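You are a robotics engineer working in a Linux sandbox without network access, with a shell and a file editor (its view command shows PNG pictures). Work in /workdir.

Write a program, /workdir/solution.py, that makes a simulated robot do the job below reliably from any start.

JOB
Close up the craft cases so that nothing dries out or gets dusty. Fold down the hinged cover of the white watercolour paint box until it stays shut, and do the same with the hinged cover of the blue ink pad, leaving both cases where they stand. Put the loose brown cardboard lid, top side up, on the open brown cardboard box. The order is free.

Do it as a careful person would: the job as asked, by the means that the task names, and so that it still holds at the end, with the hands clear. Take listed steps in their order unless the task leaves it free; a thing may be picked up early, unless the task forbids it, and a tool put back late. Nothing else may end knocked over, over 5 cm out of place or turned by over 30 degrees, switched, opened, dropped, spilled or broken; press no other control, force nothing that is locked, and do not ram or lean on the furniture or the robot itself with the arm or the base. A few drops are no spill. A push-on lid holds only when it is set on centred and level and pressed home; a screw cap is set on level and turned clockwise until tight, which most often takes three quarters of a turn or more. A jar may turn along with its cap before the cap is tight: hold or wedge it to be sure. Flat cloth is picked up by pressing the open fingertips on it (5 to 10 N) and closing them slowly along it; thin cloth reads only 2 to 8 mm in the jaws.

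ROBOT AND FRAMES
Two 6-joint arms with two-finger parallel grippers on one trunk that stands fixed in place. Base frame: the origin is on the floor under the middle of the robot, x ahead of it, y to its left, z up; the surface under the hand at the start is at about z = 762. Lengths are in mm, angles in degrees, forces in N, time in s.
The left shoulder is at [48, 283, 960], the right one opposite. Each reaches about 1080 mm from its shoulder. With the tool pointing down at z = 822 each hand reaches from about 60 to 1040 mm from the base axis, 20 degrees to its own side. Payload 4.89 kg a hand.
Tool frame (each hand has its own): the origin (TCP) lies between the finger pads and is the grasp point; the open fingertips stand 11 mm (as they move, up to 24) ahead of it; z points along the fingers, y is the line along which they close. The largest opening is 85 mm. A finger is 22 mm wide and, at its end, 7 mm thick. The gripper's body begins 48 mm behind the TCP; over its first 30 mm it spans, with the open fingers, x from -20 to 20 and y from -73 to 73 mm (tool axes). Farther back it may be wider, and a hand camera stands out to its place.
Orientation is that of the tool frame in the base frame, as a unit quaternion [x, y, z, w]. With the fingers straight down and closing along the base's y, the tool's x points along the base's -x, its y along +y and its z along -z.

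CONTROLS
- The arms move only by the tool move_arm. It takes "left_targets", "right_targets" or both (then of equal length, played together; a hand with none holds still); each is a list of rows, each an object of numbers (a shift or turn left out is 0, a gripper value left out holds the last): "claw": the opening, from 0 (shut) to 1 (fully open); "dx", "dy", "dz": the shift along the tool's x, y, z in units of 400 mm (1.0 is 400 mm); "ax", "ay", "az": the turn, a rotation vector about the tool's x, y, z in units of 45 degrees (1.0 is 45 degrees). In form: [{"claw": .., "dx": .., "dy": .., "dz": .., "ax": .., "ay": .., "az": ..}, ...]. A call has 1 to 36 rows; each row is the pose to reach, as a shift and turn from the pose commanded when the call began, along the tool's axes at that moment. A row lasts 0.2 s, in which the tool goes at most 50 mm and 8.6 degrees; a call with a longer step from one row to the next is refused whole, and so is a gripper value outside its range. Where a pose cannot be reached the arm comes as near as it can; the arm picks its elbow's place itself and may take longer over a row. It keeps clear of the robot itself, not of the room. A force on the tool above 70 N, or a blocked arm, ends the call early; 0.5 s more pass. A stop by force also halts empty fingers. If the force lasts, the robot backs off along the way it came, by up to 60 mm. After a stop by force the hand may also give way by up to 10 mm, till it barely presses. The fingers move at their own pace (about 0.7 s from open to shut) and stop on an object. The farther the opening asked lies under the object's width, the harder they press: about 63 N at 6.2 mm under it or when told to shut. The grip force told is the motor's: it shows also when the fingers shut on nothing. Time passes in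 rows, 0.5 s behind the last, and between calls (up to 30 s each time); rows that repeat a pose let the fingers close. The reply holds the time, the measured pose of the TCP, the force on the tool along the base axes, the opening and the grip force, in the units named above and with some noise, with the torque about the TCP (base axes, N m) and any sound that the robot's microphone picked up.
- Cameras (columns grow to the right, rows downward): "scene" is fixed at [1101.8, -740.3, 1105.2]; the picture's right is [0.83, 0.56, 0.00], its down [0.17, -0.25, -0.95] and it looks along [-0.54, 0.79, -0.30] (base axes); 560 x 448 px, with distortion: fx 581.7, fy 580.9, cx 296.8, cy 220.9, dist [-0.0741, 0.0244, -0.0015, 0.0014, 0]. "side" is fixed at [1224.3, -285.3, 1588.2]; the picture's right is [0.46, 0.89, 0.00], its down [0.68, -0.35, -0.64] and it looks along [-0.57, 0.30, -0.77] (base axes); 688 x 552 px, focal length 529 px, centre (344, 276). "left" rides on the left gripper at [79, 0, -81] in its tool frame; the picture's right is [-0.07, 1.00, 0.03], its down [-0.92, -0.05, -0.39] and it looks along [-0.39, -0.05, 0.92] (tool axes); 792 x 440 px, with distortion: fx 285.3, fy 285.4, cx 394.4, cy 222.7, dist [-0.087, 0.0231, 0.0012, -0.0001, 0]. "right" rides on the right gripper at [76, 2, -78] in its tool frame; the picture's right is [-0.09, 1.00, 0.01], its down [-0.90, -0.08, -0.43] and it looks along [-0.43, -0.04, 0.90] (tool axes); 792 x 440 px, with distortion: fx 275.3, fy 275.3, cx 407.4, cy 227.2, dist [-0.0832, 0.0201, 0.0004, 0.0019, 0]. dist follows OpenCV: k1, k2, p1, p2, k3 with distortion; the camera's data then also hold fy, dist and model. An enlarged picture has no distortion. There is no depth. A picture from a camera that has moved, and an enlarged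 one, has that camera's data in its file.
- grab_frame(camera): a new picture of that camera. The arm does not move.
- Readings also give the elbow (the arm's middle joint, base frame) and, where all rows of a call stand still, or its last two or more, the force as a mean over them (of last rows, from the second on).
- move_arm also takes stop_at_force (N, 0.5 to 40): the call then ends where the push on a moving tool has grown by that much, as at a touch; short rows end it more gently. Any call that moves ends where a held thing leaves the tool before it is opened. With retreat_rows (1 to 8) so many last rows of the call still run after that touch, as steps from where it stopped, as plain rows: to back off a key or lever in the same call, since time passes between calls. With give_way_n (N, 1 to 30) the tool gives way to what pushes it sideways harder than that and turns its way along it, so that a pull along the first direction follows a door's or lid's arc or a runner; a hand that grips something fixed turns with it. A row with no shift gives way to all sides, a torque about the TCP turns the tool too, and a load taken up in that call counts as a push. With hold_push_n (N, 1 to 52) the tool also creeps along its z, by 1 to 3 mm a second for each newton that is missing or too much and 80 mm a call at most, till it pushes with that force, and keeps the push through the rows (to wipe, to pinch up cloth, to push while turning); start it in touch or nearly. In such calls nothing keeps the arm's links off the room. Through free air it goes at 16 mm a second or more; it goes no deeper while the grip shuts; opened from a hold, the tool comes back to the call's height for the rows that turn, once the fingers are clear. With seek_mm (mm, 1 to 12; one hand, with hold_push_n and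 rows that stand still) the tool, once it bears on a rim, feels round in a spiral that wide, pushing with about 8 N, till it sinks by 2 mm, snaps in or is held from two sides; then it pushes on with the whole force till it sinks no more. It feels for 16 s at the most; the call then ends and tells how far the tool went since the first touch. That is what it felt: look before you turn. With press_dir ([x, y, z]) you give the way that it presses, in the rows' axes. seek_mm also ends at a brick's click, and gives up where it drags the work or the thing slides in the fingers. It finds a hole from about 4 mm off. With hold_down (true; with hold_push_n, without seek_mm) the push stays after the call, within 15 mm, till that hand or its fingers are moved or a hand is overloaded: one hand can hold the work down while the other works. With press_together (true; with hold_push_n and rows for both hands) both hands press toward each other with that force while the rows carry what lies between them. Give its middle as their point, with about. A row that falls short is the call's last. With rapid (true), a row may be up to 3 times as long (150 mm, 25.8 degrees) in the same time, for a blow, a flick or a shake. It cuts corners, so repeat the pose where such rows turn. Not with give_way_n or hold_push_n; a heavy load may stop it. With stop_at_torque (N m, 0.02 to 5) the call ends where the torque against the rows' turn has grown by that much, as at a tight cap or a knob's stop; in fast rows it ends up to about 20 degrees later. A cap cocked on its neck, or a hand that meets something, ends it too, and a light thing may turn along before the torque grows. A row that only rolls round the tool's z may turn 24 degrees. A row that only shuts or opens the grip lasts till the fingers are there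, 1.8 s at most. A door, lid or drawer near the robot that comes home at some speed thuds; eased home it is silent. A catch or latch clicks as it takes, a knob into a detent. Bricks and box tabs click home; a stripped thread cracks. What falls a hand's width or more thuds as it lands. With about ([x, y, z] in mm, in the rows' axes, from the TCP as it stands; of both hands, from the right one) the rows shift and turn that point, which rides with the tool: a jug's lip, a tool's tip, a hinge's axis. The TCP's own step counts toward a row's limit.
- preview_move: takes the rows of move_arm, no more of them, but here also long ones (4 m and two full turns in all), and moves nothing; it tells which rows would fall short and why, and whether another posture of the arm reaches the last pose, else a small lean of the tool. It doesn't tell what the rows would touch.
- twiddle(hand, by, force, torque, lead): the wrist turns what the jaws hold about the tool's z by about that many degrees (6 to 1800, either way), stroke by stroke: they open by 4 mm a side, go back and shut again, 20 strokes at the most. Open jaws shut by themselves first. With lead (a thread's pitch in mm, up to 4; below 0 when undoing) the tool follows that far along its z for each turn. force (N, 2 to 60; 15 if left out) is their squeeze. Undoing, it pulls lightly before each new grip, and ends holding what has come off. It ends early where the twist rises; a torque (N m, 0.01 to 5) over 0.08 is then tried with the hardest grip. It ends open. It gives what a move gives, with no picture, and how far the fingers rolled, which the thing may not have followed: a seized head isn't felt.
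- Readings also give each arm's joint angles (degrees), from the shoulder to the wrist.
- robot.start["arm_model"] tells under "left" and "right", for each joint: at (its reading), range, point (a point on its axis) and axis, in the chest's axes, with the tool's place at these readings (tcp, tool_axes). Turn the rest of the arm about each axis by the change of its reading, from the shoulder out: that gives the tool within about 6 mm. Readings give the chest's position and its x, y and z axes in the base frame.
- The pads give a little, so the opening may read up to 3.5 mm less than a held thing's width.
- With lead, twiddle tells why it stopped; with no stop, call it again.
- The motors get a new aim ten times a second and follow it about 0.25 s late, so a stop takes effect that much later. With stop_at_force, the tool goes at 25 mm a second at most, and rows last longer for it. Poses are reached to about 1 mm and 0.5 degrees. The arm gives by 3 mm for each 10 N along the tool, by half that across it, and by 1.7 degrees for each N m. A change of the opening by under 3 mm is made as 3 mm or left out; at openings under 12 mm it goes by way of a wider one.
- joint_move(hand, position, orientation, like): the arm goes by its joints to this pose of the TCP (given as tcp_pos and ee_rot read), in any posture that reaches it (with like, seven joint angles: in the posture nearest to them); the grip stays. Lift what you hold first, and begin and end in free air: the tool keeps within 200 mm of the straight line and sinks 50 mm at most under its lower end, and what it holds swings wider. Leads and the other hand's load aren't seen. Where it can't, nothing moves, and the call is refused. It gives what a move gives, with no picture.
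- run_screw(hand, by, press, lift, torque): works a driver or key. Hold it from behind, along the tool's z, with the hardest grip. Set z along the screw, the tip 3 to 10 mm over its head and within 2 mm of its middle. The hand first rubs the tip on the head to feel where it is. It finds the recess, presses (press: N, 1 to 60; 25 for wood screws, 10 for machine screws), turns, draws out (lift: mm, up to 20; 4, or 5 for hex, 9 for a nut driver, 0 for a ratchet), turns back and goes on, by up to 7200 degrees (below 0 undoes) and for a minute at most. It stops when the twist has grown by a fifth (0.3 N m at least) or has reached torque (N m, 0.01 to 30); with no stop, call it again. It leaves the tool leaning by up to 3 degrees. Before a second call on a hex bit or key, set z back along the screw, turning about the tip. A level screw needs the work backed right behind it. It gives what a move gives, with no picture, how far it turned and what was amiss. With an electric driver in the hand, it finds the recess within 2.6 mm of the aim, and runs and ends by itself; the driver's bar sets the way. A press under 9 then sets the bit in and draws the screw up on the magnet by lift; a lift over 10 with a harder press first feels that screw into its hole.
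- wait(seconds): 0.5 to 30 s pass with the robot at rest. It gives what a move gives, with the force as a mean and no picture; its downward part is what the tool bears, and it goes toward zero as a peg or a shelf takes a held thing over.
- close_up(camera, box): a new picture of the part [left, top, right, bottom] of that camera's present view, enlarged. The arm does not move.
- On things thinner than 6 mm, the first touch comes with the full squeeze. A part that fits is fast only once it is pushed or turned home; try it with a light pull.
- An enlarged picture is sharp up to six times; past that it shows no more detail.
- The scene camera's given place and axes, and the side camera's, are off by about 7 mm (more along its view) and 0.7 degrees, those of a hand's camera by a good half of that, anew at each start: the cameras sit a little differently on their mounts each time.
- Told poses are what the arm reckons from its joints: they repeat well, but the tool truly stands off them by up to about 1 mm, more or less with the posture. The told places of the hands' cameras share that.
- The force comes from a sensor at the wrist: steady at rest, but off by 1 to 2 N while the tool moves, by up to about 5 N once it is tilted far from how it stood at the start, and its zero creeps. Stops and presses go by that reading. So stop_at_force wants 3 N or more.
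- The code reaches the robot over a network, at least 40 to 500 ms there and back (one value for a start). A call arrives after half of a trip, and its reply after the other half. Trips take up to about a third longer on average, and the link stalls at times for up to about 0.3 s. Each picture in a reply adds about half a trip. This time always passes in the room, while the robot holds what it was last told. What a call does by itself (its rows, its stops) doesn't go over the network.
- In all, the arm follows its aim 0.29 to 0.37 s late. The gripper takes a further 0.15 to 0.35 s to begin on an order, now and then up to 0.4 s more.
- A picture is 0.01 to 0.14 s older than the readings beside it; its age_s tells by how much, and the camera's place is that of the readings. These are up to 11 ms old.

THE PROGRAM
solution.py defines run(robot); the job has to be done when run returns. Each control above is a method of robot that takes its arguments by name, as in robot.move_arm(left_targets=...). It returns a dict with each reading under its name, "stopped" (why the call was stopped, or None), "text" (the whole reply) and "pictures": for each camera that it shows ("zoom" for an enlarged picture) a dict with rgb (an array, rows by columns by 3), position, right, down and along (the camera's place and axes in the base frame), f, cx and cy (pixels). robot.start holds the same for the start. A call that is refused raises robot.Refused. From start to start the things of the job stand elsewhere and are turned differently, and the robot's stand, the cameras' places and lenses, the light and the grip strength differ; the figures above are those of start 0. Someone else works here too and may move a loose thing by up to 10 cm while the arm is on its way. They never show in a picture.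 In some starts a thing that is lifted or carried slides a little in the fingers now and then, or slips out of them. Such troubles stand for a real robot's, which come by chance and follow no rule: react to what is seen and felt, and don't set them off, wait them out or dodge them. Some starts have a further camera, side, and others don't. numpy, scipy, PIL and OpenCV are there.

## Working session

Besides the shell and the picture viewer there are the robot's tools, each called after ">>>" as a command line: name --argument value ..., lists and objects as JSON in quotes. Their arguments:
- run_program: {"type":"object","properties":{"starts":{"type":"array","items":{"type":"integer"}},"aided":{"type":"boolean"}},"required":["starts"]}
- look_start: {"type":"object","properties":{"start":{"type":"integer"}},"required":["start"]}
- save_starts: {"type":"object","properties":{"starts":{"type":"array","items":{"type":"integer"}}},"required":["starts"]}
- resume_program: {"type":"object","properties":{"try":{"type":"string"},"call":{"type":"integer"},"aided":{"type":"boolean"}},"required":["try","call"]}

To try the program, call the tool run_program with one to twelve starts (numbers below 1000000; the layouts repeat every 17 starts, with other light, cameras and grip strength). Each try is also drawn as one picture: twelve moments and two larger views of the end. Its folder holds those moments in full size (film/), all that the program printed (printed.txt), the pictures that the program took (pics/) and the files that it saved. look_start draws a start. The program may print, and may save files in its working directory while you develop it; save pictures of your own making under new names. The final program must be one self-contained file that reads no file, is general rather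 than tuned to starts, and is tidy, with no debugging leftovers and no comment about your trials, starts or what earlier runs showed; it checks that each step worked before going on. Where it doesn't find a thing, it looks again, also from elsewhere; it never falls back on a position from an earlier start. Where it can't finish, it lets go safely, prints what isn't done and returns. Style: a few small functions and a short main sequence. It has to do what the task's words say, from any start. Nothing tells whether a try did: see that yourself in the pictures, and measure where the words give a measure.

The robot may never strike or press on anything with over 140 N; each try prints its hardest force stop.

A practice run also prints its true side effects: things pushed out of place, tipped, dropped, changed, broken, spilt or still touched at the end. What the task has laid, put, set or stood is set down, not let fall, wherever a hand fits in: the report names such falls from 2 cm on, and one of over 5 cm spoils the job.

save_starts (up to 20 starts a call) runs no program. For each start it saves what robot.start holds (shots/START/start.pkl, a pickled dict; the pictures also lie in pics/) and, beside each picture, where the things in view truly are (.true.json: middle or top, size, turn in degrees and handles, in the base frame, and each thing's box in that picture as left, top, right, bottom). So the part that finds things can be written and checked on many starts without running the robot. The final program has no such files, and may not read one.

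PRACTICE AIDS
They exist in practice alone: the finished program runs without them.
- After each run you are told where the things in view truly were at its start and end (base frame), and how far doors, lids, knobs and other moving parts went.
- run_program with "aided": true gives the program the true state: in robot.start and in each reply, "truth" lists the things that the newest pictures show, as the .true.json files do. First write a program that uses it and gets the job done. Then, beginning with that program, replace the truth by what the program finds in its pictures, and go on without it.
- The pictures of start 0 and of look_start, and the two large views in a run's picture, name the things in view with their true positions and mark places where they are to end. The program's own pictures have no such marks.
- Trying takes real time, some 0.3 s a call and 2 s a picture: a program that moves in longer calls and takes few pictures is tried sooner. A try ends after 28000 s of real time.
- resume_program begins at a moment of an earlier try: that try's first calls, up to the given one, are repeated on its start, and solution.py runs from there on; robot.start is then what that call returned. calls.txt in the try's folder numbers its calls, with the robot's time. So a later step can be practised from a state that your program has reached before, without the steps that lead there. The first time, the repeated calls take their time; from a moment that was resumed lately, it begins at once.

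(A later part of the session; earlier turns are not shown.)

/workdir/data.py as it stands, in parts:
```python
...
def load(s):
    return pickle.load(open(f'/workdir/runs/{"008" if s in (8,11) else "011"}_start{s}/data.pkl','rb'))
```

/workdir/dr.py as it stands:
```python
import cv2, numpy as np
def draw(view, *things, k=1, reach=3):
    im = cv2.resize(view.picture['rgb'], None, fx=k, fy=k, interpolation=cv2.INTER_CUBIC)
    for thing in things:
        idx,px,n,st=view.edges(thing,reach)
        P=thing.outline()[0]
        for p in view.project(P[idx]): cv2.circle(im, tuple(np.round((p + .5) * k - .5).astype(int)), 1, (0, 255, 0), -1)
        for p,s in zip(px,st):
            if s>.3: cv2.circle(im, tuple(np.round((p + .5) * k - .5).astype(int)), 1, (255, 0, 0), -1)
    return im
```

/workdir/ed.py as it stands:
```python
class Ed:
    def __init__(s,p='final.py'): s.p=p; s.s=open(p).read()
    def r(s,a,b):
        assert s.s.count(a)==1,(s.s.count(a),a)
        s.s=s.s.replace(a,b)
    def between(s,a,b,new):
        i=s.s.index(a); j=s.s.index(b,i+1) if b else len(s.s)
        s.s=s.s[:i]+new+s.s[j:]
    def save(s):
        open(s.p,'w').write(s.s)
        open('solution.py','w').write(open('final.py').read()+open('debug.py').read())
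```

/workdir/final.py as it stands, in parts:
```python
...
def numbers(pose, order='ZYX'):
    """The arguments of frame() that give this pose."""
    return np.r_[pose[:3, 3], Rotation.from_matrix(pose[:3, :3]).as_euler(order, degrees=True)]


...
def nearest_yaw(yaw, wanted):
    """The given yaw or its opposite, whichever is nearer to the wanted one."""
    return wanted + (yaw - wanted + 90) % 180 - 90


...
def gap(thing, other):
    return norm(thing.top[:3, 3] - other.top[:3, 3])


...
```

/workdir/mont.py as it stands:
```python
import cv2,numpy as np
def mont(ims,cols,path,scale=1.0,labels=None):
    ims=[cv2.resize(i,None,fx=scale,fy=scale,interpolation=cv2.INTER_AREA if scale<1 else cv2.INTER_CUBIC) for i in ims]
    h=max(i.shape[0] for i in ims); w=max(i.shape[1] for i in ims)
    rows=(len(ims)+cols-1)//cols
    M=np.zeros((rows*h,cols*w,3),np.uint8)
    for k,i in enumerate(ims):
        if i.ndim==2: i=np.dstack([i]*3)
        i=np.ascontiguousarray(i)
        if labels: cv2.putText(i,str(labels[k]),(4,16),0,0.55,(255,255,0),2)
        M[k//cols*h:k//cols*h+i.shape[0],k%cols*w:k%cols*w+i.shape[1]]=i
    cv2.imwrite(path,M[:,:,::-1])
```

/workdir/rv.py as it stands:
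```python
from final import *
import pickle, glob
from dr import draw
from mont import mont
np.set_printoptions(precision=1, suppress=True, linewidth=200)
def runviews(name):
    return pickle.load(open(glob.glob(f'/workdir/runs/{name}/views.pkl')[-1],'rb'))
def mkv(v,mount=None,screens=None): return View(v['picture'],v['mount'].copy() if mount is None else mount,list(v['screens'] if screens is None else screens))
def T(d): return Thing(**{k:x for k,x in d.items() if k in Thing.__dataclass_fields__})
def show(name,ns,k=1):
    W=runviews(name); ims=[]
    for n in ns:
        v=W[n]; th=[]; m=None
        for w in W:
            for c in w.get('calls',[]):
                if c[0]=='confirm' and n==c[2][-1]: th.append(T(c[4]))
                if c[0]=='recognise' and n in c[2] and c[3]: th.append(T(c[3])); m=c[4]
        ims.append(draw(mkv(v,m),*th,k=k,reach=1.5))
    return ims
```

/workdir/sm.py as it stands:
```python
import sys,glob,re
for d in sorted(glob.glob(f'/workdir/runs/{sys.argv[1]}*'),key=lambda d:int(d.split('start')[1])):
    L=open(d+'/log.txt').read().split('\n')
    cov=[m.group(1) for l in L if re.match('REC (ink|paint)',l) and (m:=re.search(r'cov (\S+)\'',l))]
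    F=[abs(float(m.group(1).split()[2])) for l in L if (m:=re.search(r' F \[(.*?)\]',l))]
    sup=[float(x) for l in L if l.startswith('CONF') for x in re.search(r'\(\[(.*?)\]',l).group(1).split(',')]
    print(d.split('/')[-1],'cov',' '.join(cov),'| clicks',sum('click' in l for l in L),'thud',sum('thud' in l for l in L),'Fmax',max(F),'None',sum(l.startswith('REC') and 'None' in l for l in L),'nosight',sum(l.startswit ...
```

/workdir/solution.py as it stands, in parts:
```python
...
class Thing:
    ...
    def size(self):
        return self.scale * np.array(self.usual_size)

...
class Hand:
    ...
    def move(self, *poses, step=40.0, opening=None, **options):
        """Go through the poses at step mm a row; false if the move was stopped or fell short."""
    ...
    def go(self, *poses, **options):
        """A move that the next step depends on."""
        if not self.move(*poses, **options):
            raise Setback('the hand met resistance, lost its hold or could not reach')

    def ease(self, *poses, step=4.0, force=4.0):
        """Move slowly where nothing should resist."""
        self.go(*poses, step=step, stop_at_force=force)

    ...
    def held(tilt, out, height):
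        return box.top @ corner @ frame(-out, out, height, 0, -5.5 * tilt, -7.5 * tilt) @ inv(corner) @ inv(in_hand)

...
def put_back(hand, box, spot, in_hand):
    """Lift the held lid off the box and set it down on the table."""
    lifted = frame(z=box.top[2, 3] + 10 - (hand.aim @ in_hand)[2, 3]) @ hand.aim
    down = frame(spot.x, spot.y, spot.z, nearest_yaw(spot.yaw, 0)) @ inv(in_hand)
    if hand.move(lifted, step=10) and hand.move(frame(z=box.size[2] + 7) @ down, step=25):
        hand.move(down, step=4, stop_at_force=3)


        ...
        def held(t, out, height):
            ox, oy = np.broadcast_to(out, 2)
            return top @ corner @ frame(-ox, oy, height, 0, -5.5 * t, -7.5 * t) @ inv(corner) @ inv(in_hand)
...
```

```bash
cd /workdir && cat > t33.py <<'E'
from rv import *
import sys
R=[]
for d in sorted(sum([glob.glob(f'runs/{a}*') for a in sys.argv[1:]],[])):
    W=runviews(d[5:]); box=None; c2=None
    for w in W:
        for c in w.get('calls',[]):
            if c[0]=='recognise' and c[3]:
                t=T(c[3])
                if t.hollow: box=t; c2=None
                elif box and c2 and not t.hinged and gap(t,box)<20:
                    e=numbers(inv(replace(box,yaw=c2.yaw).foot)@replace(t,yaw=nearest_yaw(t.yaw,c2.yaw)).foot); R.append(e[[0,1,3]])
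                    print(d[5:],e[[0,1,3,4,5]],'conf',numbers(inv(replace(box,yaw=c2.yaw).foot)@c2.foot)[:4]); box=None
            if c[0]=='confirm' and c[1]['hollow']: c2=T(c[4])
print(np.mean(R,0),np.std(R,0))
E
python t33.py 024 025 028 034 035 040
```

```text
024_start1 [ 2.5 -2.  -0.1 -0.2  0.1] conf [ 2.7 -0.3 -3.  -0. ]
024_start2 [ 3.7 -1.5  0.3 -0.2 -0.1] conf [0.8 0.1 1.8 0. ]
024_start4 [ 3.7 -2.5 -0.1 -0.4  0.7] conf [ 1.8 -0.1 -0.1 -0. ]
024_start8 [ 2.8 -1.3  0.1 -0.1 -0.1] conf [-0.5  1.5  3.9  0. ]
025_start10 [ 1.4 -0.7 -0.2  0.2 -0. ] conf [-0.1  0.4 -0.6  0. ]
025_start11 [ 2.1 -1.9 -0.4 -0.   0.2] conf [ 0.3  0.1 -1.4 -0. ]
025_start12 [ 1.5 -2.1  0.5 -0.3 -0.2] conf [-0.2  1.  -1.6  0. ]
025_start13 [ 2.2 -2.3  0.3 -0.2 -0.2] conf [-0.5  1.2  0.4  0. ]
025_start14 [ 3.7 -1.2 -0.2 -0.3 -0. ] conf [ 1.4 -0.5 -0.5 -0. ]
025_start15 [ 1.5 -2.6 -0.3 -0.3  0.1] conf [-0.1 -0.3  2.   0. ]
025_start16 [ 1.8 -1.5  0.1 -0.2 -0.1] conf [ 1.5  1.4 -2.1 -0. ]
025_start9 [ 2.2 -2.  -0.3 -0.  -0.3] conf [ 0.6  0.8 -0.1 -0. ]
028_start0 [ 2.1 -1.3 -0.3  0.3 -0.1] conf [-0.   0.7  2.  -0. ]
028_start10 [ 2.1 -1.1  0.1  0.2  0. ] conf [ 0.1  0.2 -1.5  0. ]
028_start3 [ 2.2 -1.8 -0.2 -0.1  0.1] conf [ 0.5  1.  -5.2  0. ]
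028_start5 [ 1.6 -2.1 -0.3 -0.2 -0.3] conf [ 1.  -0.7 -2.5  0. ]
028_start6 [ 3.1 -4.  -0.3 -0.3 -0.4] conf [ 0.4 -2.2  1.9 -0. ]
028_start7 [ 2.7 -2.2  0.2  0.1  0.1] conf [ 0.2 -0.2  0.6 -0. ]
034_start1711 [ 1.8 -1.4 -0.   0.1  0.2] conf [ 0.3  0.2 -1.6 -0. ]
034_start1714 [ 2.2 -1.1  0.2 -0.7 -0. ] conf [ 0.2  0.9 -2.  -0. ]
035_start1714 [ 3.8 -1.9  0.  -0.3 -0.2] conf [ 1.5  0.  -1.6 -0. ]
035_start3400 [ 1.1 -2.2 -0.4 -7.3 -0.1] conf [-0.5 -0.2 -2.5  0. ]
040_start3400 [ 2.5 -2.2 -0.4 -7.3 -0.2] conf [ 0.8 -0.4 -1.9  0. ]
040_start3401 [ 2.9 -2.5  0.2 -0.  -0.1] conf [ 0.7  0.2 -0.2 -0. ]
[ 2.4 -1.9 -0.1] [0.8 0.7 0.3]
```

```bash
cd /workdir && cat > t34.py <<'E'
from rv import *
import sys,json
TZ={1714:755,3400:762,3401:768}
for f in glob.glob('shots/*/pics/*.true.json'):
    J=json.load(open(f)); J=J if isinstance(J,list) else J.get('things',[])
    for t in J:
        if t['name']=='gift box': TZ[int(f.split('/')[1])]=t['centre'][2]-20
R=[]
for d in sorted(sum([glob.glob(f'runs/{a}*') for a in sys.argv[1:]],[])):
    W=runviews(d[5:]); s=int(d.split('start')[1]); lids=[]
    if s not in TZ: continue
    for c in [c for w in W for c in w.get('calls',[])]:
        if c[0]=='recognise' and c[3] and c[3]['hollow']: box=c[3]
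        if c[0]=='confirm' and c[1]['name']=='cardboard lid': lids.append(c[4])
        if c[0]=='confirm' and c[1]['hollow']:
            R.append(np.array([box['z'],c[4]['z'],lids[-2]['z']])-TZ[s]); print(d[5:],R[-1]); break
print(np.mean(R,0),np.std(R,0))
E
python t34.py 024 025 034 035 040
```

```text
024_start1 [ 2.  -1.  -1.5]
024_start2 [-0.   1.7  1. ]
024_start4 [0.3 0.2 0.2]
024_start8 [-3.1  0.7  2.5]
025_start10 [ 0.5 -0.1  1.2]
025_start11 [-0.5 -2.  -2.7]
025_start12 [ 0.6 -1.  -0.2]
025_start13 [0.8 1.2 1.1]
025_start14 [0.7 0.1 0.1]
025_start15 [0.1 2.1 2.4]
025_start16 [ 0.6 -1.6  0.7]
025_start9 [-0.9 -1.2 -0.5]
034_start1714 [ 0.1 -1.8 -2.1]
035_start1714 [-0.7 -2.2 -2.2]
035_start3400 [ 0.5 -2.  -0.1]
040_start3400 [ 0.3 -1.6 -0.1]
040_start3401 [0.2 0.  1. ]
[ 0.1 -0.5  0. ] [1.  1.3 1.5]
```

```bash
cd /workdir && python - <<'E'
from ed import Ed
e=Ed()
e.r("0, -5.5 * tilt, -7.5 * tilt)","0, -4.2 * tilt, -5.7 * tilt)")
e.between("    hand.go(held(1, 4, 5), step=8)","def put_back(",'''    hand.go(held(1, 3, 5), step=8)
    hand.ease(held(1, 3, -4.5), step=3, force=3)
    hand.ease(held(1, -1.5, -4.5), held(1, -0.5, -4.5), held(0, -0.5, -4.5), step=2)
    hand.move(held(0, -0.5, 2.5 - lid.size[2]), step=1.5, stop_at_force=3)


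''')
e.save()
E
OMP_NUM_THREADS=1 python dry.py 0 6; grep -c debug solution.py; tail -3 solution.py
```

```text
[ -34.  -13.   22.   85.   73. -100.] [ 45.  72. 135. 210. 116.  73.] 382.4461398005381 913.4262948364363
1
def run(robot):
    try: _run(robot)
    finally: pickle.dump(_VIEWS, open('views.pkl', 'wb'))
```

>>> run_program --starts '[3400,3402,3403,3404,3405,3406,3407,3408,3409]'

```text
start 3400: the program ran to its end; ended at 380 s after 145 calls; force stops 0; side effects: none; picture: runs/044_start3400/film.png
truly, at the start (base frame, mm): gift box lid middle [810.0, 427.0, 770.0], turned -83.0 degrees; gift box middle [818.0, 57.0, 782.0], turned -8.0 degrees; ink pad lid middle [832.0, -368.0, 805.0], turned to 100.2 degrees (shut 0.0, open 180.0); paint box lid middle [850.0, -119.0, 803.0], turned to 100.5 degrees (shut 0.0, open 180.0); ink pad middle [786.0, -364.0, 769.0], turned -95.0 degrees; paper circle middle [926.0, -526.0, 763.0], its own corners [[908.0, -506.0, 763.0], [905.0, -544.0, 763.0], [943.0, -547.0, 763.0], [946.0, -509.0, 763.0]], 100% lying open; glue cap middle [997.0, -452.0, 836.0], turned -95.0 degrees; paint box middle [806.0, -115.0, 768.0], turned -95.0 degrees; glue stick middle [997.0, -452.0, 805.0], turned -95.0 degrees
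truly, at the end (base frame, mm): gift box lid middle [821.0, 56.0, 798.0], turned -8.0 degrees; gift box middle [820.0, 56.0, 782.0], turned -8.0 degrees; ink pad lid middle [787.0, -365.0, 776.0], turned to -0.0 degrees (shut 0.0, open 180.0); paint box lid middle [811.0, -116.0, 776.0], turned to -0.0 degrees (shut 0.0, open 180.0); ink pad middle [788.0, -365.0, 769.0], turned -95.0 degrees
truly, parts that move: ink pad lid turns from 0 (shut) to 180 (open) degrees: 100.2 at the start, -0 to 102.3 on the way, -0 at the end; paint box lid turns from 0 (shut) to 180 (open) degrees: 100.5 at the start, -0 to 102.1 on the way, -0 at the end; glue stick knob turns from 0 (shut) to 360 (open) degrees: -0 at the start, -0 to -0 on the way, -0 at the end; peg's sprung half turns from 0 (shut) to 14 (open) degrees: -0 at the start, -0 to -0 on the way, -0 at the end; lamp switch turns from -12 (shut) to 12 (open) degrees: 12 at the start, 12 to 12 on the way, 12 at the end; peg's sprung half turns from 0 (shut) to 14 (open) degrees: -0 at the start, -0 to -0 on the way, -0 at the end; peg's sprung half turns from 0 (shut) to 14 (open) degrees: -0 at the start, -0 to -0 on the way, -0 at the end

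start 3402: the program ran to its end; ended at 321 s after 145 calls; force stops 0; side effects: none; picture: runs/044_start3402/film.png
truly, at the start (base frame, mm): gift box lid middle [704.0, 306.0, 777.0], turned -85.0 degrees; gift box middle [647.0, -20.0, 789.0], turned -177.0 degrees; ink pad lid middle [851.0, -276.0, 812.0], turned to 100.2 degrees (shut 0.0, open 180.0); paint box lid middle [823.0, -27.0, 806.0], turned to 100.2 degrees (shut 0.0, open 180.0); ink pad middle [804.0, -280.0, 776.0], turned -85.0 degrees; paint box middle [783.0, -30.0, 774.0], turned -85.0 degrees
truly, at the end (base frame, mm): gift box lid middle [649.0, -20.0, 805.0], turned 3.0 degrees; gift box middle [648.0, -20.0, 789.0], turned -178.0 degrees; ink pad lid middle [805.0, -279.0, 782.0], turned to -0.0 degrees (shut 0.0, open 180.0); paint box lid middle [782.0, -30.0, 781.0], turned to -0.0 degrees (shut 0.0, open 180.0)
truly, parts that move: ink pad lid turns from 0 (shut) to 180 (open) degrees: 100.2 at the start, -0 to 102.2 on the way, -0 at the end; paint box lid turns from 0 (shut) to 180 (open) degrees: 100.2 at the start, -0 to 101 on the way, -0 at the end; peg's sprung half turns from 0 (shut) to 14 (open) degrees: -0 at the start, -0 to -0 on the way, -0 at the end; glue stick knob turns from 0 (shut) to 360 (open) degrees: -0 at the start, -0 to -0 on the way, -0 at the end; peg's sprung half turns from 0 (shut) to 14 (open) degrees: -0 at the start, -0 to -0 on the way, -0 at the end; peg's sprung half turns from 0 (shut) to 14 (open) degrees: -0 at the start, -0 to -0 on the way, -0 at the end; lamp switch turns from -12 (shut) to 12 (open) degrees: 12 at the start, 12 to 12 on the way, 12 at the end

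start 3403: the program ran to its end; ended at 317 s after 141 calls; force stops 0; side effects: none; picture: runs/044_start3403/film.png
truly, at the start (base frame, mm): gift box lid middle [804.0, 513.0, 768.0], turned -127.0 degrees; gift box middle [634.0, 218.0, 780.0], turned 57.0 degrees; ink pad lid middle [822.0, -348.0, 802.0], turned to 100.2 degrees (shut 0.0, open 180.0); paint box lid middle [830.0, -98.0, 801.0], turned to 100.8 degrees (shut 0.0, open 180.0); ink pad middle [775.0, -346.0, 766.0], turned -92.0 degrees; paint box middle [785.0, -96.0, 765.0], turned -92.0 degrees
truly, at the end (base frame, mm): gift box lid middle [635.0, 217.0, 796.0], turned -124.0 degrees; gift box middle [635.0, 218.0, 780.0], turned 57.0 degrees; ink pad lid middle [776.0, -347.0, 773.0], turned to -0.0 degrees (shut 0.0, open 180.0); paint box lid middle [786.0, -97.0, 773.0], turned to -0.0 degrees (shut 0.0, open 180.0); ink pad middle [777.0, -347.0, 766.0], turned -92.0 degrees
truly, parts that move: ink pad lid turns from 0 (shut) to 180 (open) degrees: 100.2 at the start, -0 to 100.8 on the way, -0 at the end; paint box lid turns from 0 (shut) to 180 (open) degrees: 100.8 at the start, -0 to 101.9 on the way, -0 at the end; glue stick knob turns from 0 (shut) to 360 (open) degrees: -0 at the start, -0 to -0 on the way, -0 at the end; lamp head turns from -20 (shut) to 70 (open) degrees: 27.6 at the start, 27.6 to 27.6 on the way, 27.6 at the end; peg's sprung half turns from 0 (shut) to 14 (open) degrees: -0 at the start, -0 to -0 on the way, -0 at the end; lamp switch turns from -12 (shut) to 12 (open) degrees: 12 at the start, 12 to 12 on the way, 12 at the end; peg's sprung half turns from 0 (shut) to 14 (open) degrees: -0 at the start, -0 to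 -0 on the way, -0 at the end; peg's sprung half turns from 0 (shut) to 14 (open) degrees: -0 at the start, -0 to -0 on the way, -0 at the end

start 3404: the program ran to its end; ended at 329 s after 134 calls; force stops 0; side effects: none; picture: runs/044_start3404/film.png
truly, at the start (base frame, mm): gift box lid middle [802.0, 302.0, 764.0], turned 9.0 degrees; gift box middle [780.0, 129.0, 776.0], turned -160.0 degrees; ink pad lid middle [813.0, -334.0, 799.0], turned to 100.2 degrees (shut 0.0, open 180.0); paint box lid middle [819.0, -84.0, 798.0], turned to 101.2 degrees (shut 0.0, open 180.0); ink pad middle [766.0, -333.0, 763.0], turned -91.0 degrees; paint box middle [772.0, -83.0, 762.0], turned -91.0 degrees; pen cap middle [905.0, 270.0, 762.0], turned -172.0 degrees; felt pen middle [897.0, 323.0, 762.0], turned -172.0 degrees; paper circle middle [916.0, -486.0, 756.0], its own corners [[897.0, -467.0, 756.0], [896.0, -505.0, 756.0], [934.0, -506.0, 756.0], [935.0, -468.0, 756.0]], 100% lying open; peg's sprung half middle [982.0, 274.0, 768.0], turned to -0.0 degrees (shut 0.0, open 14.0); glue cap middle [982.0, -408.0, 830.0], turned -91.0 degrees; clothes peg middle [983.0, 281.0, 761.0], turned -103.0 degrees
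truly, at the end (base frame, mm): gift box lid middle [781.0, 129.0, 792.0], turned 20.0 degrees; gift box middle [781.0, 129.0, 776.0], turned -160.0 degrees; ink pad lid middle [767.0, -333.0, 769.0], turned to -0.0 degrees (shut 0.0, open 180.0); paint box lid middle [773.0, -83.0, 770.0], turned to -0.0 degrees (shut 0.0, open 180.0); ink pad middle [768.0, -333.0, 763.0], turned -91.0 degrees
truly, parts that move: ink pad lid turns from 0 (shut) to 180 (open) degrees: 100.2 at the start, -0 to 101.9 on the way, -0 at the end; paint box lid turns from 0 (shut) to 180 (open) degrees: 101.2 at the start, -0 to 102.4 on the way, -0 at the end; peg's sprung half turns from 0 (shut) to 14 (open) degrees: -0 at the start, -0 to -0 on the way, -0 at the end; lamp head turns from -20 (shut) to 70 (open) degrees: 27.6 at the start, 27.6 to 27.6 on the way, 27.6 at the end; glue stick knob turns from 0 (shut) to 360 (open) degrees: -0 at the start, -0 to -0 on the way, -0 at the end; peg's sprung half turns from 0 (shut) to 14 (open) degrees: -0 at the start, -0 to -0 on the way, -0 at the end; lamp switch turns from -12 (shut) to 12 (open) degrees: 12 at the start, 12 to 12 on the way, 12 at the end; peg's sprung half turns from 0 (shut) to 14 (open) degrees: -0 at the start, -0 to -0 on the way, -0 at the end

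start 3405: the program ran to its end; ended at 317 s after 133 calls; force stops 1, the hardest at 70 N; side effects: none; picture: runs/044_start3405/film.png
truly, at the start (base frame, mm): gift box lid middle [631.0, 419.0, 775.0], turned 3.0 degrees; gift box middle [741.0, 207.0, 787.0], turned 82.0 degrees; ink pad lid middle [797.0, -325.0, 810.0], turned to 100.2 degrees (shut 0.0, open 180.0); paint box lid middle [785.0, -76.0, 804.0], turned to 100.2 degrees (shut 0.0, open 180.0); ink pad middle [750.0, -326.0, 774.0], turned -89.0 degrees; paint box middle [744.0, -77.0, 772.0], turned -89.0 degrees; pen cap middle [861.0, 282.0, 773.0], turned -170.0 degrees; felt pen middle [851.0, 335.0, 773.0], turned -170.0 degrees; peg's sprung half middle [960.0, 286.0, 777.0], turned to -0.0 degrees (shut 0.0, open 14.0); clothes peg middle [959.0, 292.0, 771.0], turned -82.0 degrees; glue cap middle [970.0, -392.0, 841.0], turned -89.0 degrees; paper strip middle [1002.0, 179.0, 767.0], its own corners [[1140.0, 231.0, 768.0], [857.0, 154.0, 768.0], [865.0, 128.0, 767.0], [1147.0, 205.0, 768.0]], 100% lying open; paper strip middle [1003.0, 162.0, 768.0], its own corners [[1146.0, 195.0, 768.0], [854.0, 151.0, 768.0], [859.0, 125.0, 769.0], [1153.0, 169.0, 767.0]], 100% lying open; glue stick middle [970.0, -392.0, 810.0], turned -89.0 degrees; paper circle middle [907.0, -473.0, 767.0], its own corners [[887.0, -454.0, 767.0], [888.0, -492.0, 767.0], [926.0, -492.0, 767.0], [925.0, -454.0, 767.0]], 100% lying open; paper strip middle [1009.0, 152.0, 768.0], its own corners [[1157.0, 164.0, 768.0], [860.0, 162.0, 769.0], [861.0, 136.0, 768.0], [1158.0, 142.0, 767.0]], 100% lying open
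truly, at the end (base frame, mm): gift box lid middle [740.0, 208.0, 803.0], turned -98.0 degrees; gift box middle [740.0, 207.0, 787.0], turned 82.0 degrees; ink pad lid middle [754.0, -326.0, 780.0], turned to -0.0 degrees (shut 0.0, open 180.0); paint box lid middle [745.0, -76.0, 779.0], turned to -0.0 degrees (shut 0.0, open 180.0); ink pad middle [755.0, -326.0, 774.0], turned -88.0 degrees
truly, parts that move: ink pad lid turns from 0 (shut) to 180 (open) degrees: 100.2 at the start, -0 to 101.4 on the way, -0 at the end; paint box lid turns from 0 (shut) to 180 (open) degrees: 100.2 at the start, -0 to 101.7 on the way, -0 at the end; peg's sprung half turns from 0 (shut) to 14 (open) degrees: -0 at the start, -0 to -0 on the way, -0 at the end; glue stick knob turns from 0 (shut) to 360 (open) degrees: -0 at the start, -0 to -0 on the way, -0 at the end; lamp head turns from -20 (shut) to 70 (open) degrees: 27.6 at the start, 27.6 to 27.6 on the way, 27.6 at the end; lamp switch turns from -12 (shut) to 12 (open) degrees: 12 at the start, 12 to 12 on the way, 12 at the end; peg's sprung half turns from 0 (shut) to 14 (open) degrees: -0 at the start, -0 to -0 on the way, -0 at the end; peg's sprung half turns from 0 (shut) to 14 (open) degrees: -0 at the start, -0 to -0 on the way, -0 at the end

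start 3406: the program ran to its end; ended at 328 s after 159 calls; force stops 0; side effects: none; picture: runs/044_start3406/film.png
truly, at the start (base frame, mm): gift box lid middle [744.0, 450.0, 774.0], turned -176.0 degrees; gift box middle [609.0, 86.0, 786.0], turned -110.0 degrees; ink pad lid middle [810.0, -237.0, 809.0], turned to 100.2 degrees (shut 0.0, open 180.0); paint box lid middle [798.0, 13.0, 807.0], turned to 100.6 degrees (shut 0.0, open 180.0); ink pad middle [763.0, -239.0, 773.0], turned -88.0 degrees; paint box middle [753.0, 11.0, 772.0], turned -88.0 degrees; glue cap middle [983.0, -300.0, 840.0], turned -88.0 degrees; paper circle middle [922.0, -383.0, 766.0], its own corners [[902.0, -364.0, 766.0], [903.0, -402.0, 766.0], [941.0, -401.0, 766.0], [940.0, -363.0, 766.0]], 100% lying open; glue stick middle [983.0, -300.0, 809.0], turned -88.0 degrees; glue stick knob middle [983.0, -300.0, 772.0], turned to -0.0 degrees (shut 0.0, open 360.0)
truly, at the end (base frame, mm): gift box lid middle [609.0, 86.0, 802.0], turned 70.0 degrees; gift box middle [608.0, 86.0, 786.0], turned -110.0 degrees; ink pad lid middle [764.0, -239.0, 779.0], turned to -0.0 degrees (shut 0.0, open 180.0); paint box lid middle [753.0, 11.0, 780.0], turned to -0.0 degrees (shut 0.0, open 180.0)
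truly, parts that move: ink pad lid turns from 0 (shut) to 180 (open) degrees: 100.2 at the start, -0 to 100.9 on the way, -0 at the end; paint box lid turns from 0 (shut) to 180 (open) degrees: 100.6 at the start, -0 to 101.6 on the way, -0 at the end; glue stick knob turns from 0 (shut) to 360 (open) degrees: -0 at the start, -0 to -0 on the way, -0 at the end; peg's sprung half turns from 0 (shut) to 14 (open) degrees: -0 at the start, -0 to -0 on the way, -0 at the end; peg's sprung half turns from 0 (shut) to 14 (open) degrees: -0 at the start, -0 to -0 on the way, -0 at the end; peg's sprung half turns from 0 (shut) to 14 (open) degrees: -0 at the start, -0 to -0 on the way, -0 at the end; lamp switch turns from -12 (shut) to 12 (open) degrees: 12 at the start, 12 to 12 on the way, 12 at the end
Looking again: the cardboard lid is not where it was expected.

start 3407: the program ran to its end; ended at 288 s after 131 calls; force stops 0; side effects: none; picture: runs/044_start3407/film.png
truly, at the start (base frame, mm): gift box lid middle [586.0, 379.0, 764.0], turned -62.0 degrees; gift box middle [639.0, 82.0, 776.0], turned 87.0 degrees; ink pad lid middle [831.0, -191.0, 799.0], turned to 100.2 degrees (shut 0.0, open 180.0); paint box lid middle [799.0, 57.0, 797.0], turned to 100.5 degrees (shut 0.0, open 180.0); ink pad middle [785.0, -197.0, 763.0], turned -83.0 degrees; paper circle middle [954.0, -327.0, 756.0], its own corners [[933.0, -311.0, 756.0], [938.0, -348.0, 756.0], [976.0, -344.0, 756.0], [971.0, -306.0, 756.0]], 100% lying open; pen cap middle [835.0, 419.0, 762.0], turned -164.0 degrees; glue cap middle [1009.0, -240.0, 830.0], turned -83.0 degrees; felt pen middle [820.0, 471.0, 762.0], turned -164.0 degrees; glue stick middle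 [1009.0, -240.0, 799.0], turned -83.0 degrees; paper slip middle [959.0, -448.0, 756.0], its own corners [[913.0, -403.0, 756.0], [933.0, -506.0, 756.0], [1005.0, -492.0, 756.0], [985.0, -389.0, 756.0]], 100% lying open; glue stick knob middle [1009.0, -240.0, 762.0], turned to -0.0 degrees (shut 0.0, open 360.0); paint box middle [754.0, 51.0, 762.0], turned -83.0 degrees; peg's sprung half middle [978.0, 429.0, 767.0], turned to -0.0 degrees (shut 0.0, open 14.0); clothes peg middle [973.0, 432.0, 760.0], turned -25.0 degrees; paper strip middle [986.0, 331.0, 756.0], its own corners [[1118.0, 396.0, 757.0], [844.0, 291.0, 757.0], [854.0, 267.0, 756.0], [1128.0, 371.0, 757.0]], 100% lying open
truly, at the end (base frame, mm): gift box lid middle [639.0, 82.0, 792.0], turned -93.0 degrees; gift box middle [639.0, 82.0, 776.0], turned 87.0 degrees; ink pad lid middle [786.0, -197.0, 769.0], turned to -0.0 degrees (shut 0.0, open 180.0); paint box lid middle [754.0, 52.0, 769.0], turned to -0.0 degrees (shut 0.0, open 180.0)
truly, parts that move: ink pad lid turns from 0 (shut) to 180 (open) degrees: 100.2 at the start, -0 to 100.6 on the way, -0 at the end; paint box lid turns from 0 (shut) to 180 (open) degrees: 100.5 at the start, -0 to 102.2 on the way, -0 at the end; glue stick knob turns from 0 (shut) to 360 (open) degrees: -0 at the start, -0 to -0 on the way, -0 at the end; peg's sprung half turns from 0 (shut) to 14 (open) degrees: -0 at the start, -0 to -0 on the way, -0 at the end; lamp head turns from -20 (shut) to 70 (open) degrees: 27.6 at the start, 27.6 to 27.6 on the way, 27.6 at the end; peg's sprung half turns from 0 (shut) to 14 (open) degrees: -0 at the start, -0 to -0 on the way, -0 at the end; peg's sprung half turns from 0 (shut) to 14 (open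) degrees: -0 at the start, -0 to -0 on the way, -0 at the end; lamp switch turns from -12 (shut) to 12 (open) degrees: 12 at the start, 12 to 12 on the way, 12 at the end

start 3408: the program ran to its end; ended at 318 s after 141 calls; force stops 0; side effects: none; picture: runs/044_start3408/film.png
truly, at the start (base frame, mm): gift box lid middle [814.0, 330.0, 766.0], turned 23.0 degrees; gift box middle [749.0, 430.0, 778.0], turned -178.0 degrees; ink pad lid middle [885.0, -237.0, 801.0], turned to 100.2 degrees (shut 0.0, open 180.0); paint box lid middle [862.0, 12.0, 798.0], turned to 100.4 degrees (shut 0.0, open 180.0); ink pad middle [839.0, -241.0, 765.0], turned -85.0 degrees; pen cap middle [915.0, 372.0, 764.0], turned -167.0 degrees; felt pen middle [902.0, 425.0, 764.0], turned -167.0 degrees; paint box middle [819.0, 8.0, 764.0], turned -85.0 degrees; glue cap middle [1061.0, -294.0, 832.0], turned -85.0 degrees; paper circle middle [1003.0, -378.0, 758.0], its own corners [[982.0, -361.0, 758.0], [985.0, -399.0, 758.0], [1023.0, -396.0, 758.0], [1020.0, -358.0, 758.0]], 100% lying open; glue stick middle [1061.0, -294.0, 801.0], turned -85.0 degrees
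truly, at the end (base frame, mm): gift box lid middle [749.0, 429.0, 794.0], turned 1.0 degrees; gift box middle [750.0, 429.0, 778.0], turned -178.0 degrees; ink pad lid middle [839.0, -241.0, 771.0], turned to -0.0 degrees (shut 0.0, open 180.0); paint box lid middle [819.0, 9.0, 771.0], turned to -0.0 degrees (shut 0.0, open 180.0)
truly, parts that move: ink pad lid turns from 0 (shut) to 180 (open) degrees: 100.2 at the start, -0 to 100.9 on the way, -0 at the end; paint box lid turns from 0 (shut) to 180 (open) degrees: 100.4 at the start, -0 to 102 on the way, -0 at the end; glue stick knob turns from 0 (shut) to 360 (open) degrees: -0 at the start, -0 to -0 on the way, -0 at the end; peg's sprung half turns from 0 (shut) to 14 (open) degrees: -0 at the start, -0 to -0 on the way, -0 at the end; peg's sprung half turns from 0 (shut) to 14 (open) degrees: -0 at the start, -0 to -0 on the way, -0 at the end; peg's sprung half turns from 0 (shut) to 14 (open) degrees: -0 at the start, -0 to -0 on the way, -0 at the end; lamp switch turns from -12 (shut) to 12 (open) degrees: 12 at the start, 12 to 12 on the way, 12 at the end

start 3409: the program ran to its end; ended at 303 s after 137 calls; force stops 0; side effects: none; picture: runs/044_start3409/film.png
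truly, at the start (base frame, mm): gift box lid middle [733.0, 422.0, 768.0], turned 2.0 degrees; gift box middle [804.0, 106.0, 780.0], turned -16.0 degrees; ink pad lid middle [775.0, -387.0, 803.0], turned to 100.2 degrees (shut 0.0, open 180.0); paint box lid middle [792.0, -138.0, 800.0], turned to 100.5 degrees (shut 0.0, open 180.0); ink pad middle [729.0, -383.0, 767.0], turned -94.0 degrees; glue cap middle [941.0, -470.0, 834.0], turned -94.0 degrees; pen cap middle [900.0, 210.0, 766.0], turned -176.0 degrees; paint box middle [748.0, -134.0, 766.0], turned -94.0 degrees; glue stick middle [941.0, -470.0, 803.0], turned -94.0 degrees; felt pen middle [896.0, 264.0, 766.0], turned -176.0 degrees; paper circle middle [870.0, -545.0, 760.0], its own corners [[852.0, -524.0, 760.0], [849.0, -562.0, 760.0], [887.0, -565.0, 760.0], [890.0, -527.0, 760.0]], 100% lying open; glue stick knob middle [941.0, -470.0, 766.0], turned to -0.0 degrees (shut 0.0, open 360.0); paper strip middle [1002.0, -300.0, 761.0], its own corners [[1103.0, -190.0, 761.0], [884.0, -392.0, 761.0], [901.0, -411.0, 761.0], [1119.0, -208.0, 761.0]], 100% lying open; paper slip middle [850.0, -664.0, 760.0], its own corners [[814.0, -611.0, 760.0], [813.0, -716.0, 760.0], [887.0, -717.0, 760.0], [888.0, -612.0, 760.0]], 100% lying open; peg's sprung half middle [1002.0, 296.0, 770.0], turned to -0.0 degrees (shut 0.0, open 14.0); folded paper strip middle [971.0, -134.0, 764.0], its own corners [[863.0, -152.0, 760.0], [1016.0, -144.0, 762.0], [1050.0, -113.0, 763.0], [863.0, -125.0, 761.0]], 94% lying open
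truly, at the end (base frame, mm): gift box lid middle [807.0, 106.0, 796.0], turned -16.0 degrees; gift box middle [806.0, 106.0, 780.0], turned -16.0 degrees; ink pad lid middle [729.0, -383.0, 773.0], turned to -0.0 degrees (shut 0.0, open 180.0); paint box lid middle [747.0, -134.0, 773.0], turned to -0.0 degrees (shut 0.0, open 180.0); ink pad middle [731.0, -384.0, 767.0], turned -94.0 degrees
truly, parts that move: ink pad lid turns from 0 (shut) to 180 (open) degrees: 100.2 at the start, -0 to 101.7 on the way, -0 at the end; paint box lid turns from 0 (shut) to 180 (open) degrees: 100.5 at the start, -0 to 103.2 on the way, -0 at the end; glue stick knob turns from 0 (shut) to 360 (open) degrees: -0 at the start, -0 to -0 on the way, -0 at the end; peg's sprung half turns from 0 (shut) to 14 (open) degrees: -0 at the start, -0 to -0 on the way, -0 at the end; lamp head turns from -20 (shut) to 70 (open) degrees: 27.6 at the start, 27.6 to 27.6 on the way, 27.6 at the end; lamp switch turns from -12 (shut) to 12 (open) degrees: 12 at the start, 12 to 12 on the way, 12 at the end; peg's sprung half turns from 0 (shut) to 14 (open) degrees: -0 at the start, -0 to -0 on the way, -0 at the end; peg's sprung half turns from 0 (shut) to 14 (open) degrees: -0 at the start, -0 to -0 on the way, -0 at the end
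```

```bash
cd /workdir; python sm.py 044
```

```text
044_start3400 cov 101.7 4.7 -0.5 101.7 3.7 0.1 | clicks 2 thud 0 Fmax 44.9 None 0 nosight 0 lidREC 2 reach 0 minsup [0.66, 0.7]
044_start3402 cov 101.8 4.4 -0.7 100.7 5.2 0.8 | clicks 2 thud 0 Fmax 28.0 None 0 nosight 0 lidREC 2 reach 0 minsup [0.73, 0.73]
044_start3403 cov 101.8 4.5 0.0 101.5 3.5 0.2 | clicks 2 thud 0 Fmax 17.0 None 0 nosight 0 lidREC 2 reach 0 minsup [0.64, 0.68]
044_start3404 cov 101.7 3.7 0.2 102.0 3.8 0.5 | clicks 2 thud 0 Fmax 10.2 None 0 nosight 0 lidREC 2 reach 0 minsup [0.61, 0.65]
044_start3405 cov 101.8 3.7 -1.0 100.5 4.7 0.7 | clicks 2 thud 0 Fmax 16.4 None 0 nosight 0 lidREC 2 reach 0 minsup [0.67, 0.69]
044_start3406 cov 101.7 3.1 -0.1 101.2 2.6 -0.1 | clicks 2 thud 0 Fmax 2.0 None 0 nosight 0 lidREC 3 reach 0 minsup [0.0, 0.62]
044_start3407 cov 101.9 2.7 -0.8 101.1 3.7 0.1 | clicks 2 thud 0 Fmax 2.6 None 0 nosight 0 lidREC 2 reach 0 minsup [0.67, 0.68]
044_start3408 cov 101.6 2.6 -0.5 101.3 3.7 -0.2 | clicks 2 thud 0 Fmax 16.9 None 0 nosight 0 lidREC 2 reach 0 minsup [0.63, 0.71]
044_start3409 cov 101.8 4.8 -0.2 101.0 4.0 0.8 | clicks 2 thud 0 Fmax 15.7 None 0 nosight 0 lidREC 2 reach 0 minsup [0.55, 0.58]
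```

```bash
cd /workdir && sed -n '28,44p;66,78p' runs/044_start3405/log.txt | cut -c1-220; echo; sed -n '30,40p;64,74p' runs/044_start3406/log.txt | cut -c1-220
```

```text
   mv r 78.4 [ 745.6 -322.4  924.     7.9  -18.     0.1] err [ 0.4 -0.3 -0.5] F [-2.1 -0.5  0.3] o 85.0 85.1 0.0   
   mv r 82.7 [ 726.6 -270.3  897.4   95.7   14.7   -8.2] err [0.1 0.2 0.1] F [-0.1 -0.7  0.2] o 85.0 85.1 0.1   
REC ink pad [9, 10, 11] ('ink pad (753.1,-326.7,764.9) yaw -88.6 pr 0.0,0.0 sc 0.987 cov 3.7', [0.89, 0.92, 0.86]) [-1.  -4.2  1.3 -0.  -0.   0.4] 2.8
   mv r 90.0 [ 724.5 -327.   831.3    1.5    0.     0. ] err [-0.2  0.4  0.1] F [ 0.1 -0.1 -0.2] o 70.0 70.4 0.0   
CONF 12 ink pad (749.3,-327.5,764.9) yaw -88.9 pr 0.0,0.0 sc 0.987 cov 3.7 ([0.82], [28]) d [ 0.6 -3.8  0.  -0.3  0.   0. ]
   mv r 94.0 [ 721.2 -328.3  802.2    1.     0.     0. ] err [ 0.9 -0.3  8.5] F [-0.3 -0.4  2. ] o None 70.4 0.5 d): the force on the tool changed by as mu  
   mv r 95.5 [ 720.8 -328.   801.3    1.     0.     0. ] err [-0.3  0.4  3.3] F [-2.1 -0.2  7.5] o None 71.2 2.2   
   mv r 97.3 [ 720.8 -327.8  800.8    1.    -0.2   -0. ] err [0.1 0.6 9.6] F [0.7 0.1 0.5] o None 64.8 0.1 ): the force on the tool passed its limit  click 
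   mv r 99.2 [ 720.9 -328.   848.4    1.    -0.1   -0. ] err [ 0.3 -0.2 -2.4] F [ 0.  -0.2  0. ] o None 70.7 0.1   
   mv r 100.7 [ 720.4 -328.   950.7    1.    -0.1   -0. ] err [-0.2 -0.2 -1.3] F [-0.6 -0.2 -0.5] o None 70.7 0.0   
   mv r 104.2 [ 737.  -388.1 1012.6  -80.3   14.7    8. ] err [ 0.2  0.4 -1. ] F [-0.8  0.1 -0.1] o 85.0 85.1 0.0   
SIGHT ink pad [13] [(755, -327, -90)]
   mv r 108.7 [ 747.7 -323.4  919.     7.5  -17.6   -0. ] err [-0.4 -0.7 -1.2] F [-1.5 -0.5  0.1] o 85.0 85.1 0.1   
   mv r 112.9 [ 729.4 -270.9  893.    95.6   15.1   -8.3] err [ 0.1  0.2 -0.3] F [ 0.  -0.9  0.7] o 85.0 85.1 0.1   
REC ink pad [13, 14, 15] ('ink pad (755.0,-326.3,763.1) yaw -88.6 pr 0.0,0.0 sc 0.990 cov -1.0', [0.87, 0.91, 0.86]) [-1.1 -3.9 -0.4 -0.  -0.   0.4] 2.8
SIGHT paint box [0, 1, 2, 3, 4] [(741, -78, -90), (814, -70, -90), (499, 18, -90), (494, 314, -90), (474, -114, -90), (473, 160, -90), (514, -271, -90)]
   mv r 120.5 [ 684.2  -41.  1008.7  114.3   15.1   -8.1] err [ 0.1 -0.3 -0.7] F [-0.5 -1.1  0.5] o 85.0 85.1 0.1   
CONF 23 int box (741.5,-76.7,765.3) yaw -89.0 pr 0.0,0.0 sc 0.917 cov 4.7 ([0.67], [27]) d [ 0.2 -3.5  0.  -0.3  0.   0. ]
   mv r 189.0 [717.5 -77.1 801.1   1.1   0.1   0.1] err [ 0.3 -0.   7.9] F [0.8 0.2 2.2] o None 70.4 0.7 d): the force on the tool changed by as mu  
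   mv r 190.5 [717.3 -77.2 799.1   1.1   0.1   0. ] err [-0.4 -0.1  2.1] F [-1.  -0.4  6.9] o None 70.7 1.4   
   mv r 193.3 [718.2 -76.7 797.7   1.   -0.3  -0. ] err [0.7 0.4 7.8] F [-0.9 -0.4 16.4] o None 69.6 9.1  click 
   mv r 195.2 [717.9 -77.2 839.8   1.   -0.1  -0. ] err [ 0.3  0.  -0.1] F [0.5 0.1 0.4] o None 70.4 0.0   
   mv r 196.7 [717.4 -77.4 951.2   1.   -0.1  -0. ] err [-0.2 -0.2 -0.8] F [ 0.  -0.1 -0.4] o None 70.4 0.1   
   mv r 199.8 [ 749.2 -138.9 1013.5  -61.3   14.7    8.2] err [-0.9  0.4 -0.3] F [-0.9  0.4 -0.1] o 85.0 85.1 0.0   
SIGHT paint box [24] [(745, -74, -90)]
   mv r 204.3 [736.6 -73.2 919.7  27.  -18.   -0. ] err [-0.2 -0.2 -0.5] F [-1.1  0.   0.5] o 85.0 85.1 0.1   
   mv r 208.5 [702.  -30.  893.4 114.8  14.9  -8.2] err [0.2 0.5 0.3] F [-0.3 -0.2  0.6] o 85.0 85.1 0.0   
REC paint box [24, 25, 26] ('int box (746.1,-75.3,763.8) yaw -88.8 pr 0.0,0.0 sc 0.916 cov 0.7', [0.84, 0.92, 0.87]) [-0.5 -4.9  0.7  0.  -0.1  0.2] 2.8
SIGHT cardboard lid [0, 1, 2, 3, 4] [(630, 418, 5), (914, 326, 0)]
SIGHT cardboard box [0, 1, 2, 3, 4] [(739, 214, 85), (728, -64, -90)]

REC ink pad [9, 10, 11] ('ink pad (763.6,-239.0,764.0) yaw -88.0 pr 0.0,0.0 sc 1.017 cov 3.1', [0.8, 0.9, 0.88]) [ 1.8  0.1 -6.9  0.1  0.  -0.2] 3.2
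   mv r 79.5 [ 733.6 -239.7  829.9    1.8   -0.1   -0. ] err [-0.4  0.4 -0.2] F [-0.2 -0.2 -0.5] o 70.0 70.4 0.1   
CONF 12 ink pad (765.1,-239.6,764.0) yaw -88.2 pr 0.0,0.0 sc 1.017 cov 3.1 ([0.92], [25]) d [ 0.6  1.4  0.  -0.2  0.   0. ]
   mv r 82.9 [ 735.2 -240.7  800.4    1.9   -0.1   -0.1] err [ 0.2 -0.1  7.2] F [-0.1 -0.2  0.2] o None 70.4 0.0 d): the force on the tool changed by as mu click 
   mv r 84.5 [ 735.2 -240.6  850.5    1.9   -0.1   -0.1] err [ 0.1 -0.   0.1] F [ 0.1  0.1 -0.2] o None 70.4 0.1   
   mv r 85.8 [ 735.  -240.4  951.9    1.9    0.1    0.2] err [-0.1  0.2 -0.1] F [-0.2  0.3 -0.1] o None 70.4 0.1   
   mv r 89.1 [ 752.8 -300.8 1012.5  -73.7   14.8    8.2] err [0.2 0.3 0.5] F [ 0.3  0.4 -1.8] o 85.0 85.2 0.1   
SIGHT ink pad [13] [(766, -239, -90)]
   mv r 93.0 [ 757.4 -238.2  918.1   14.5  -18.     0. ] err [ 0.4 -0.6 -0. ] F [-0.5 -0.4 -0.6] o 85.0 85.2 0.0   
   mv r 96.6 [ 735.8 -187.8  892.2  102.2   15.    -8.1] err [ 0.3 -0.2  0. ] F [0.  0.  1.5] o 85.0 85.2 0.1   
REC ink pad [13, 14, 15] ('ink pad (764.3,-239.2,763.5) yaw -88.0 pr 0.0,0.0 sc 1.017 cov -0.1', [0.78, 0.91, 0.87]) [ 1.6  0.7 -7.2  0.   0.1 -0.1] 3.3
   mv l 161.0 [ 708.4  -33.3  891.  -118.8   14.9    8.4] err [-0.3 -0.1 -0. ] F [ 0.3 -1.1 -0.1] o 85.0 84.8 0.1   
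REC paint box [20, 21, 22] ('int box (751.8,10.6,767.7) yaw -87.5 pr 0.0,0.0 sc 1.036 cov 2.6', [0.87, 0.91, 0.86]) [-1.9  2.2  0.7 -0.1 -0.2 -0. ] 3.0
   mv l 168.5 [724.5   8.9 833.3   2.6   0.1  -0.2] err [ 0.4 -0.5 -0. ] F [ 0.4 -0.3  0.3] o 70.0 70.0 0.0   
CONF 23 int box (752.9,10.7,767.7) yaw -87.7 pr 0.0,0.0 sc 1.036 cov 2.6 ([0.86], [31]) d [-0.   1.1  0.  -0.2  0.   0. ]
   mv l 172.1 [725.1   9.3 801.    2.5   0.1  -0.1] err [ 0.3 -0.2  3.8] F [ 0.9 -0.1  0.2] o None 70.0 0.1 ): the force on the tool changed by as muc click 
   mv l 173.7 [724.8   9.6 851.1   2.5   0.1  -0.1] err [-0.4  0.2  0.1] F [ 0.8  0.1 -0.1] o None 70.0 0.0   
   mv l 175.2 [725.    9.7 952.3   2.5  -0.2   0.1] err [-0.2  0.3  0.3] F [ 1.   0.5 -0.1] o None 70.0 0.1   
   mv l 177.8 [ 760.8   73.4 1012.4   57.1   14.6   -8.3] err [-1.   0.1  0.8] F [ 0.3 -0.1  0.5] o 85.0 84.8 0.1   
SIGHT paint box [24] [(754, 9, -90)]
   mv l 181.7 [747.8   5.8 919.1 -30.9 -17.9   0.1] err [-0.3 -0.6 -0.1] F [ 0.7 -1.1  1. ] o 85.0 84.8 0.0   
   mv l 185.2 [ 708.7  -33.3  891.7 -118.7   14.8    8.1] err [-0.4 -0.3  0.4] F [ 0.4 -1.4  0.6] o 85.0 84.8 0.1   
```

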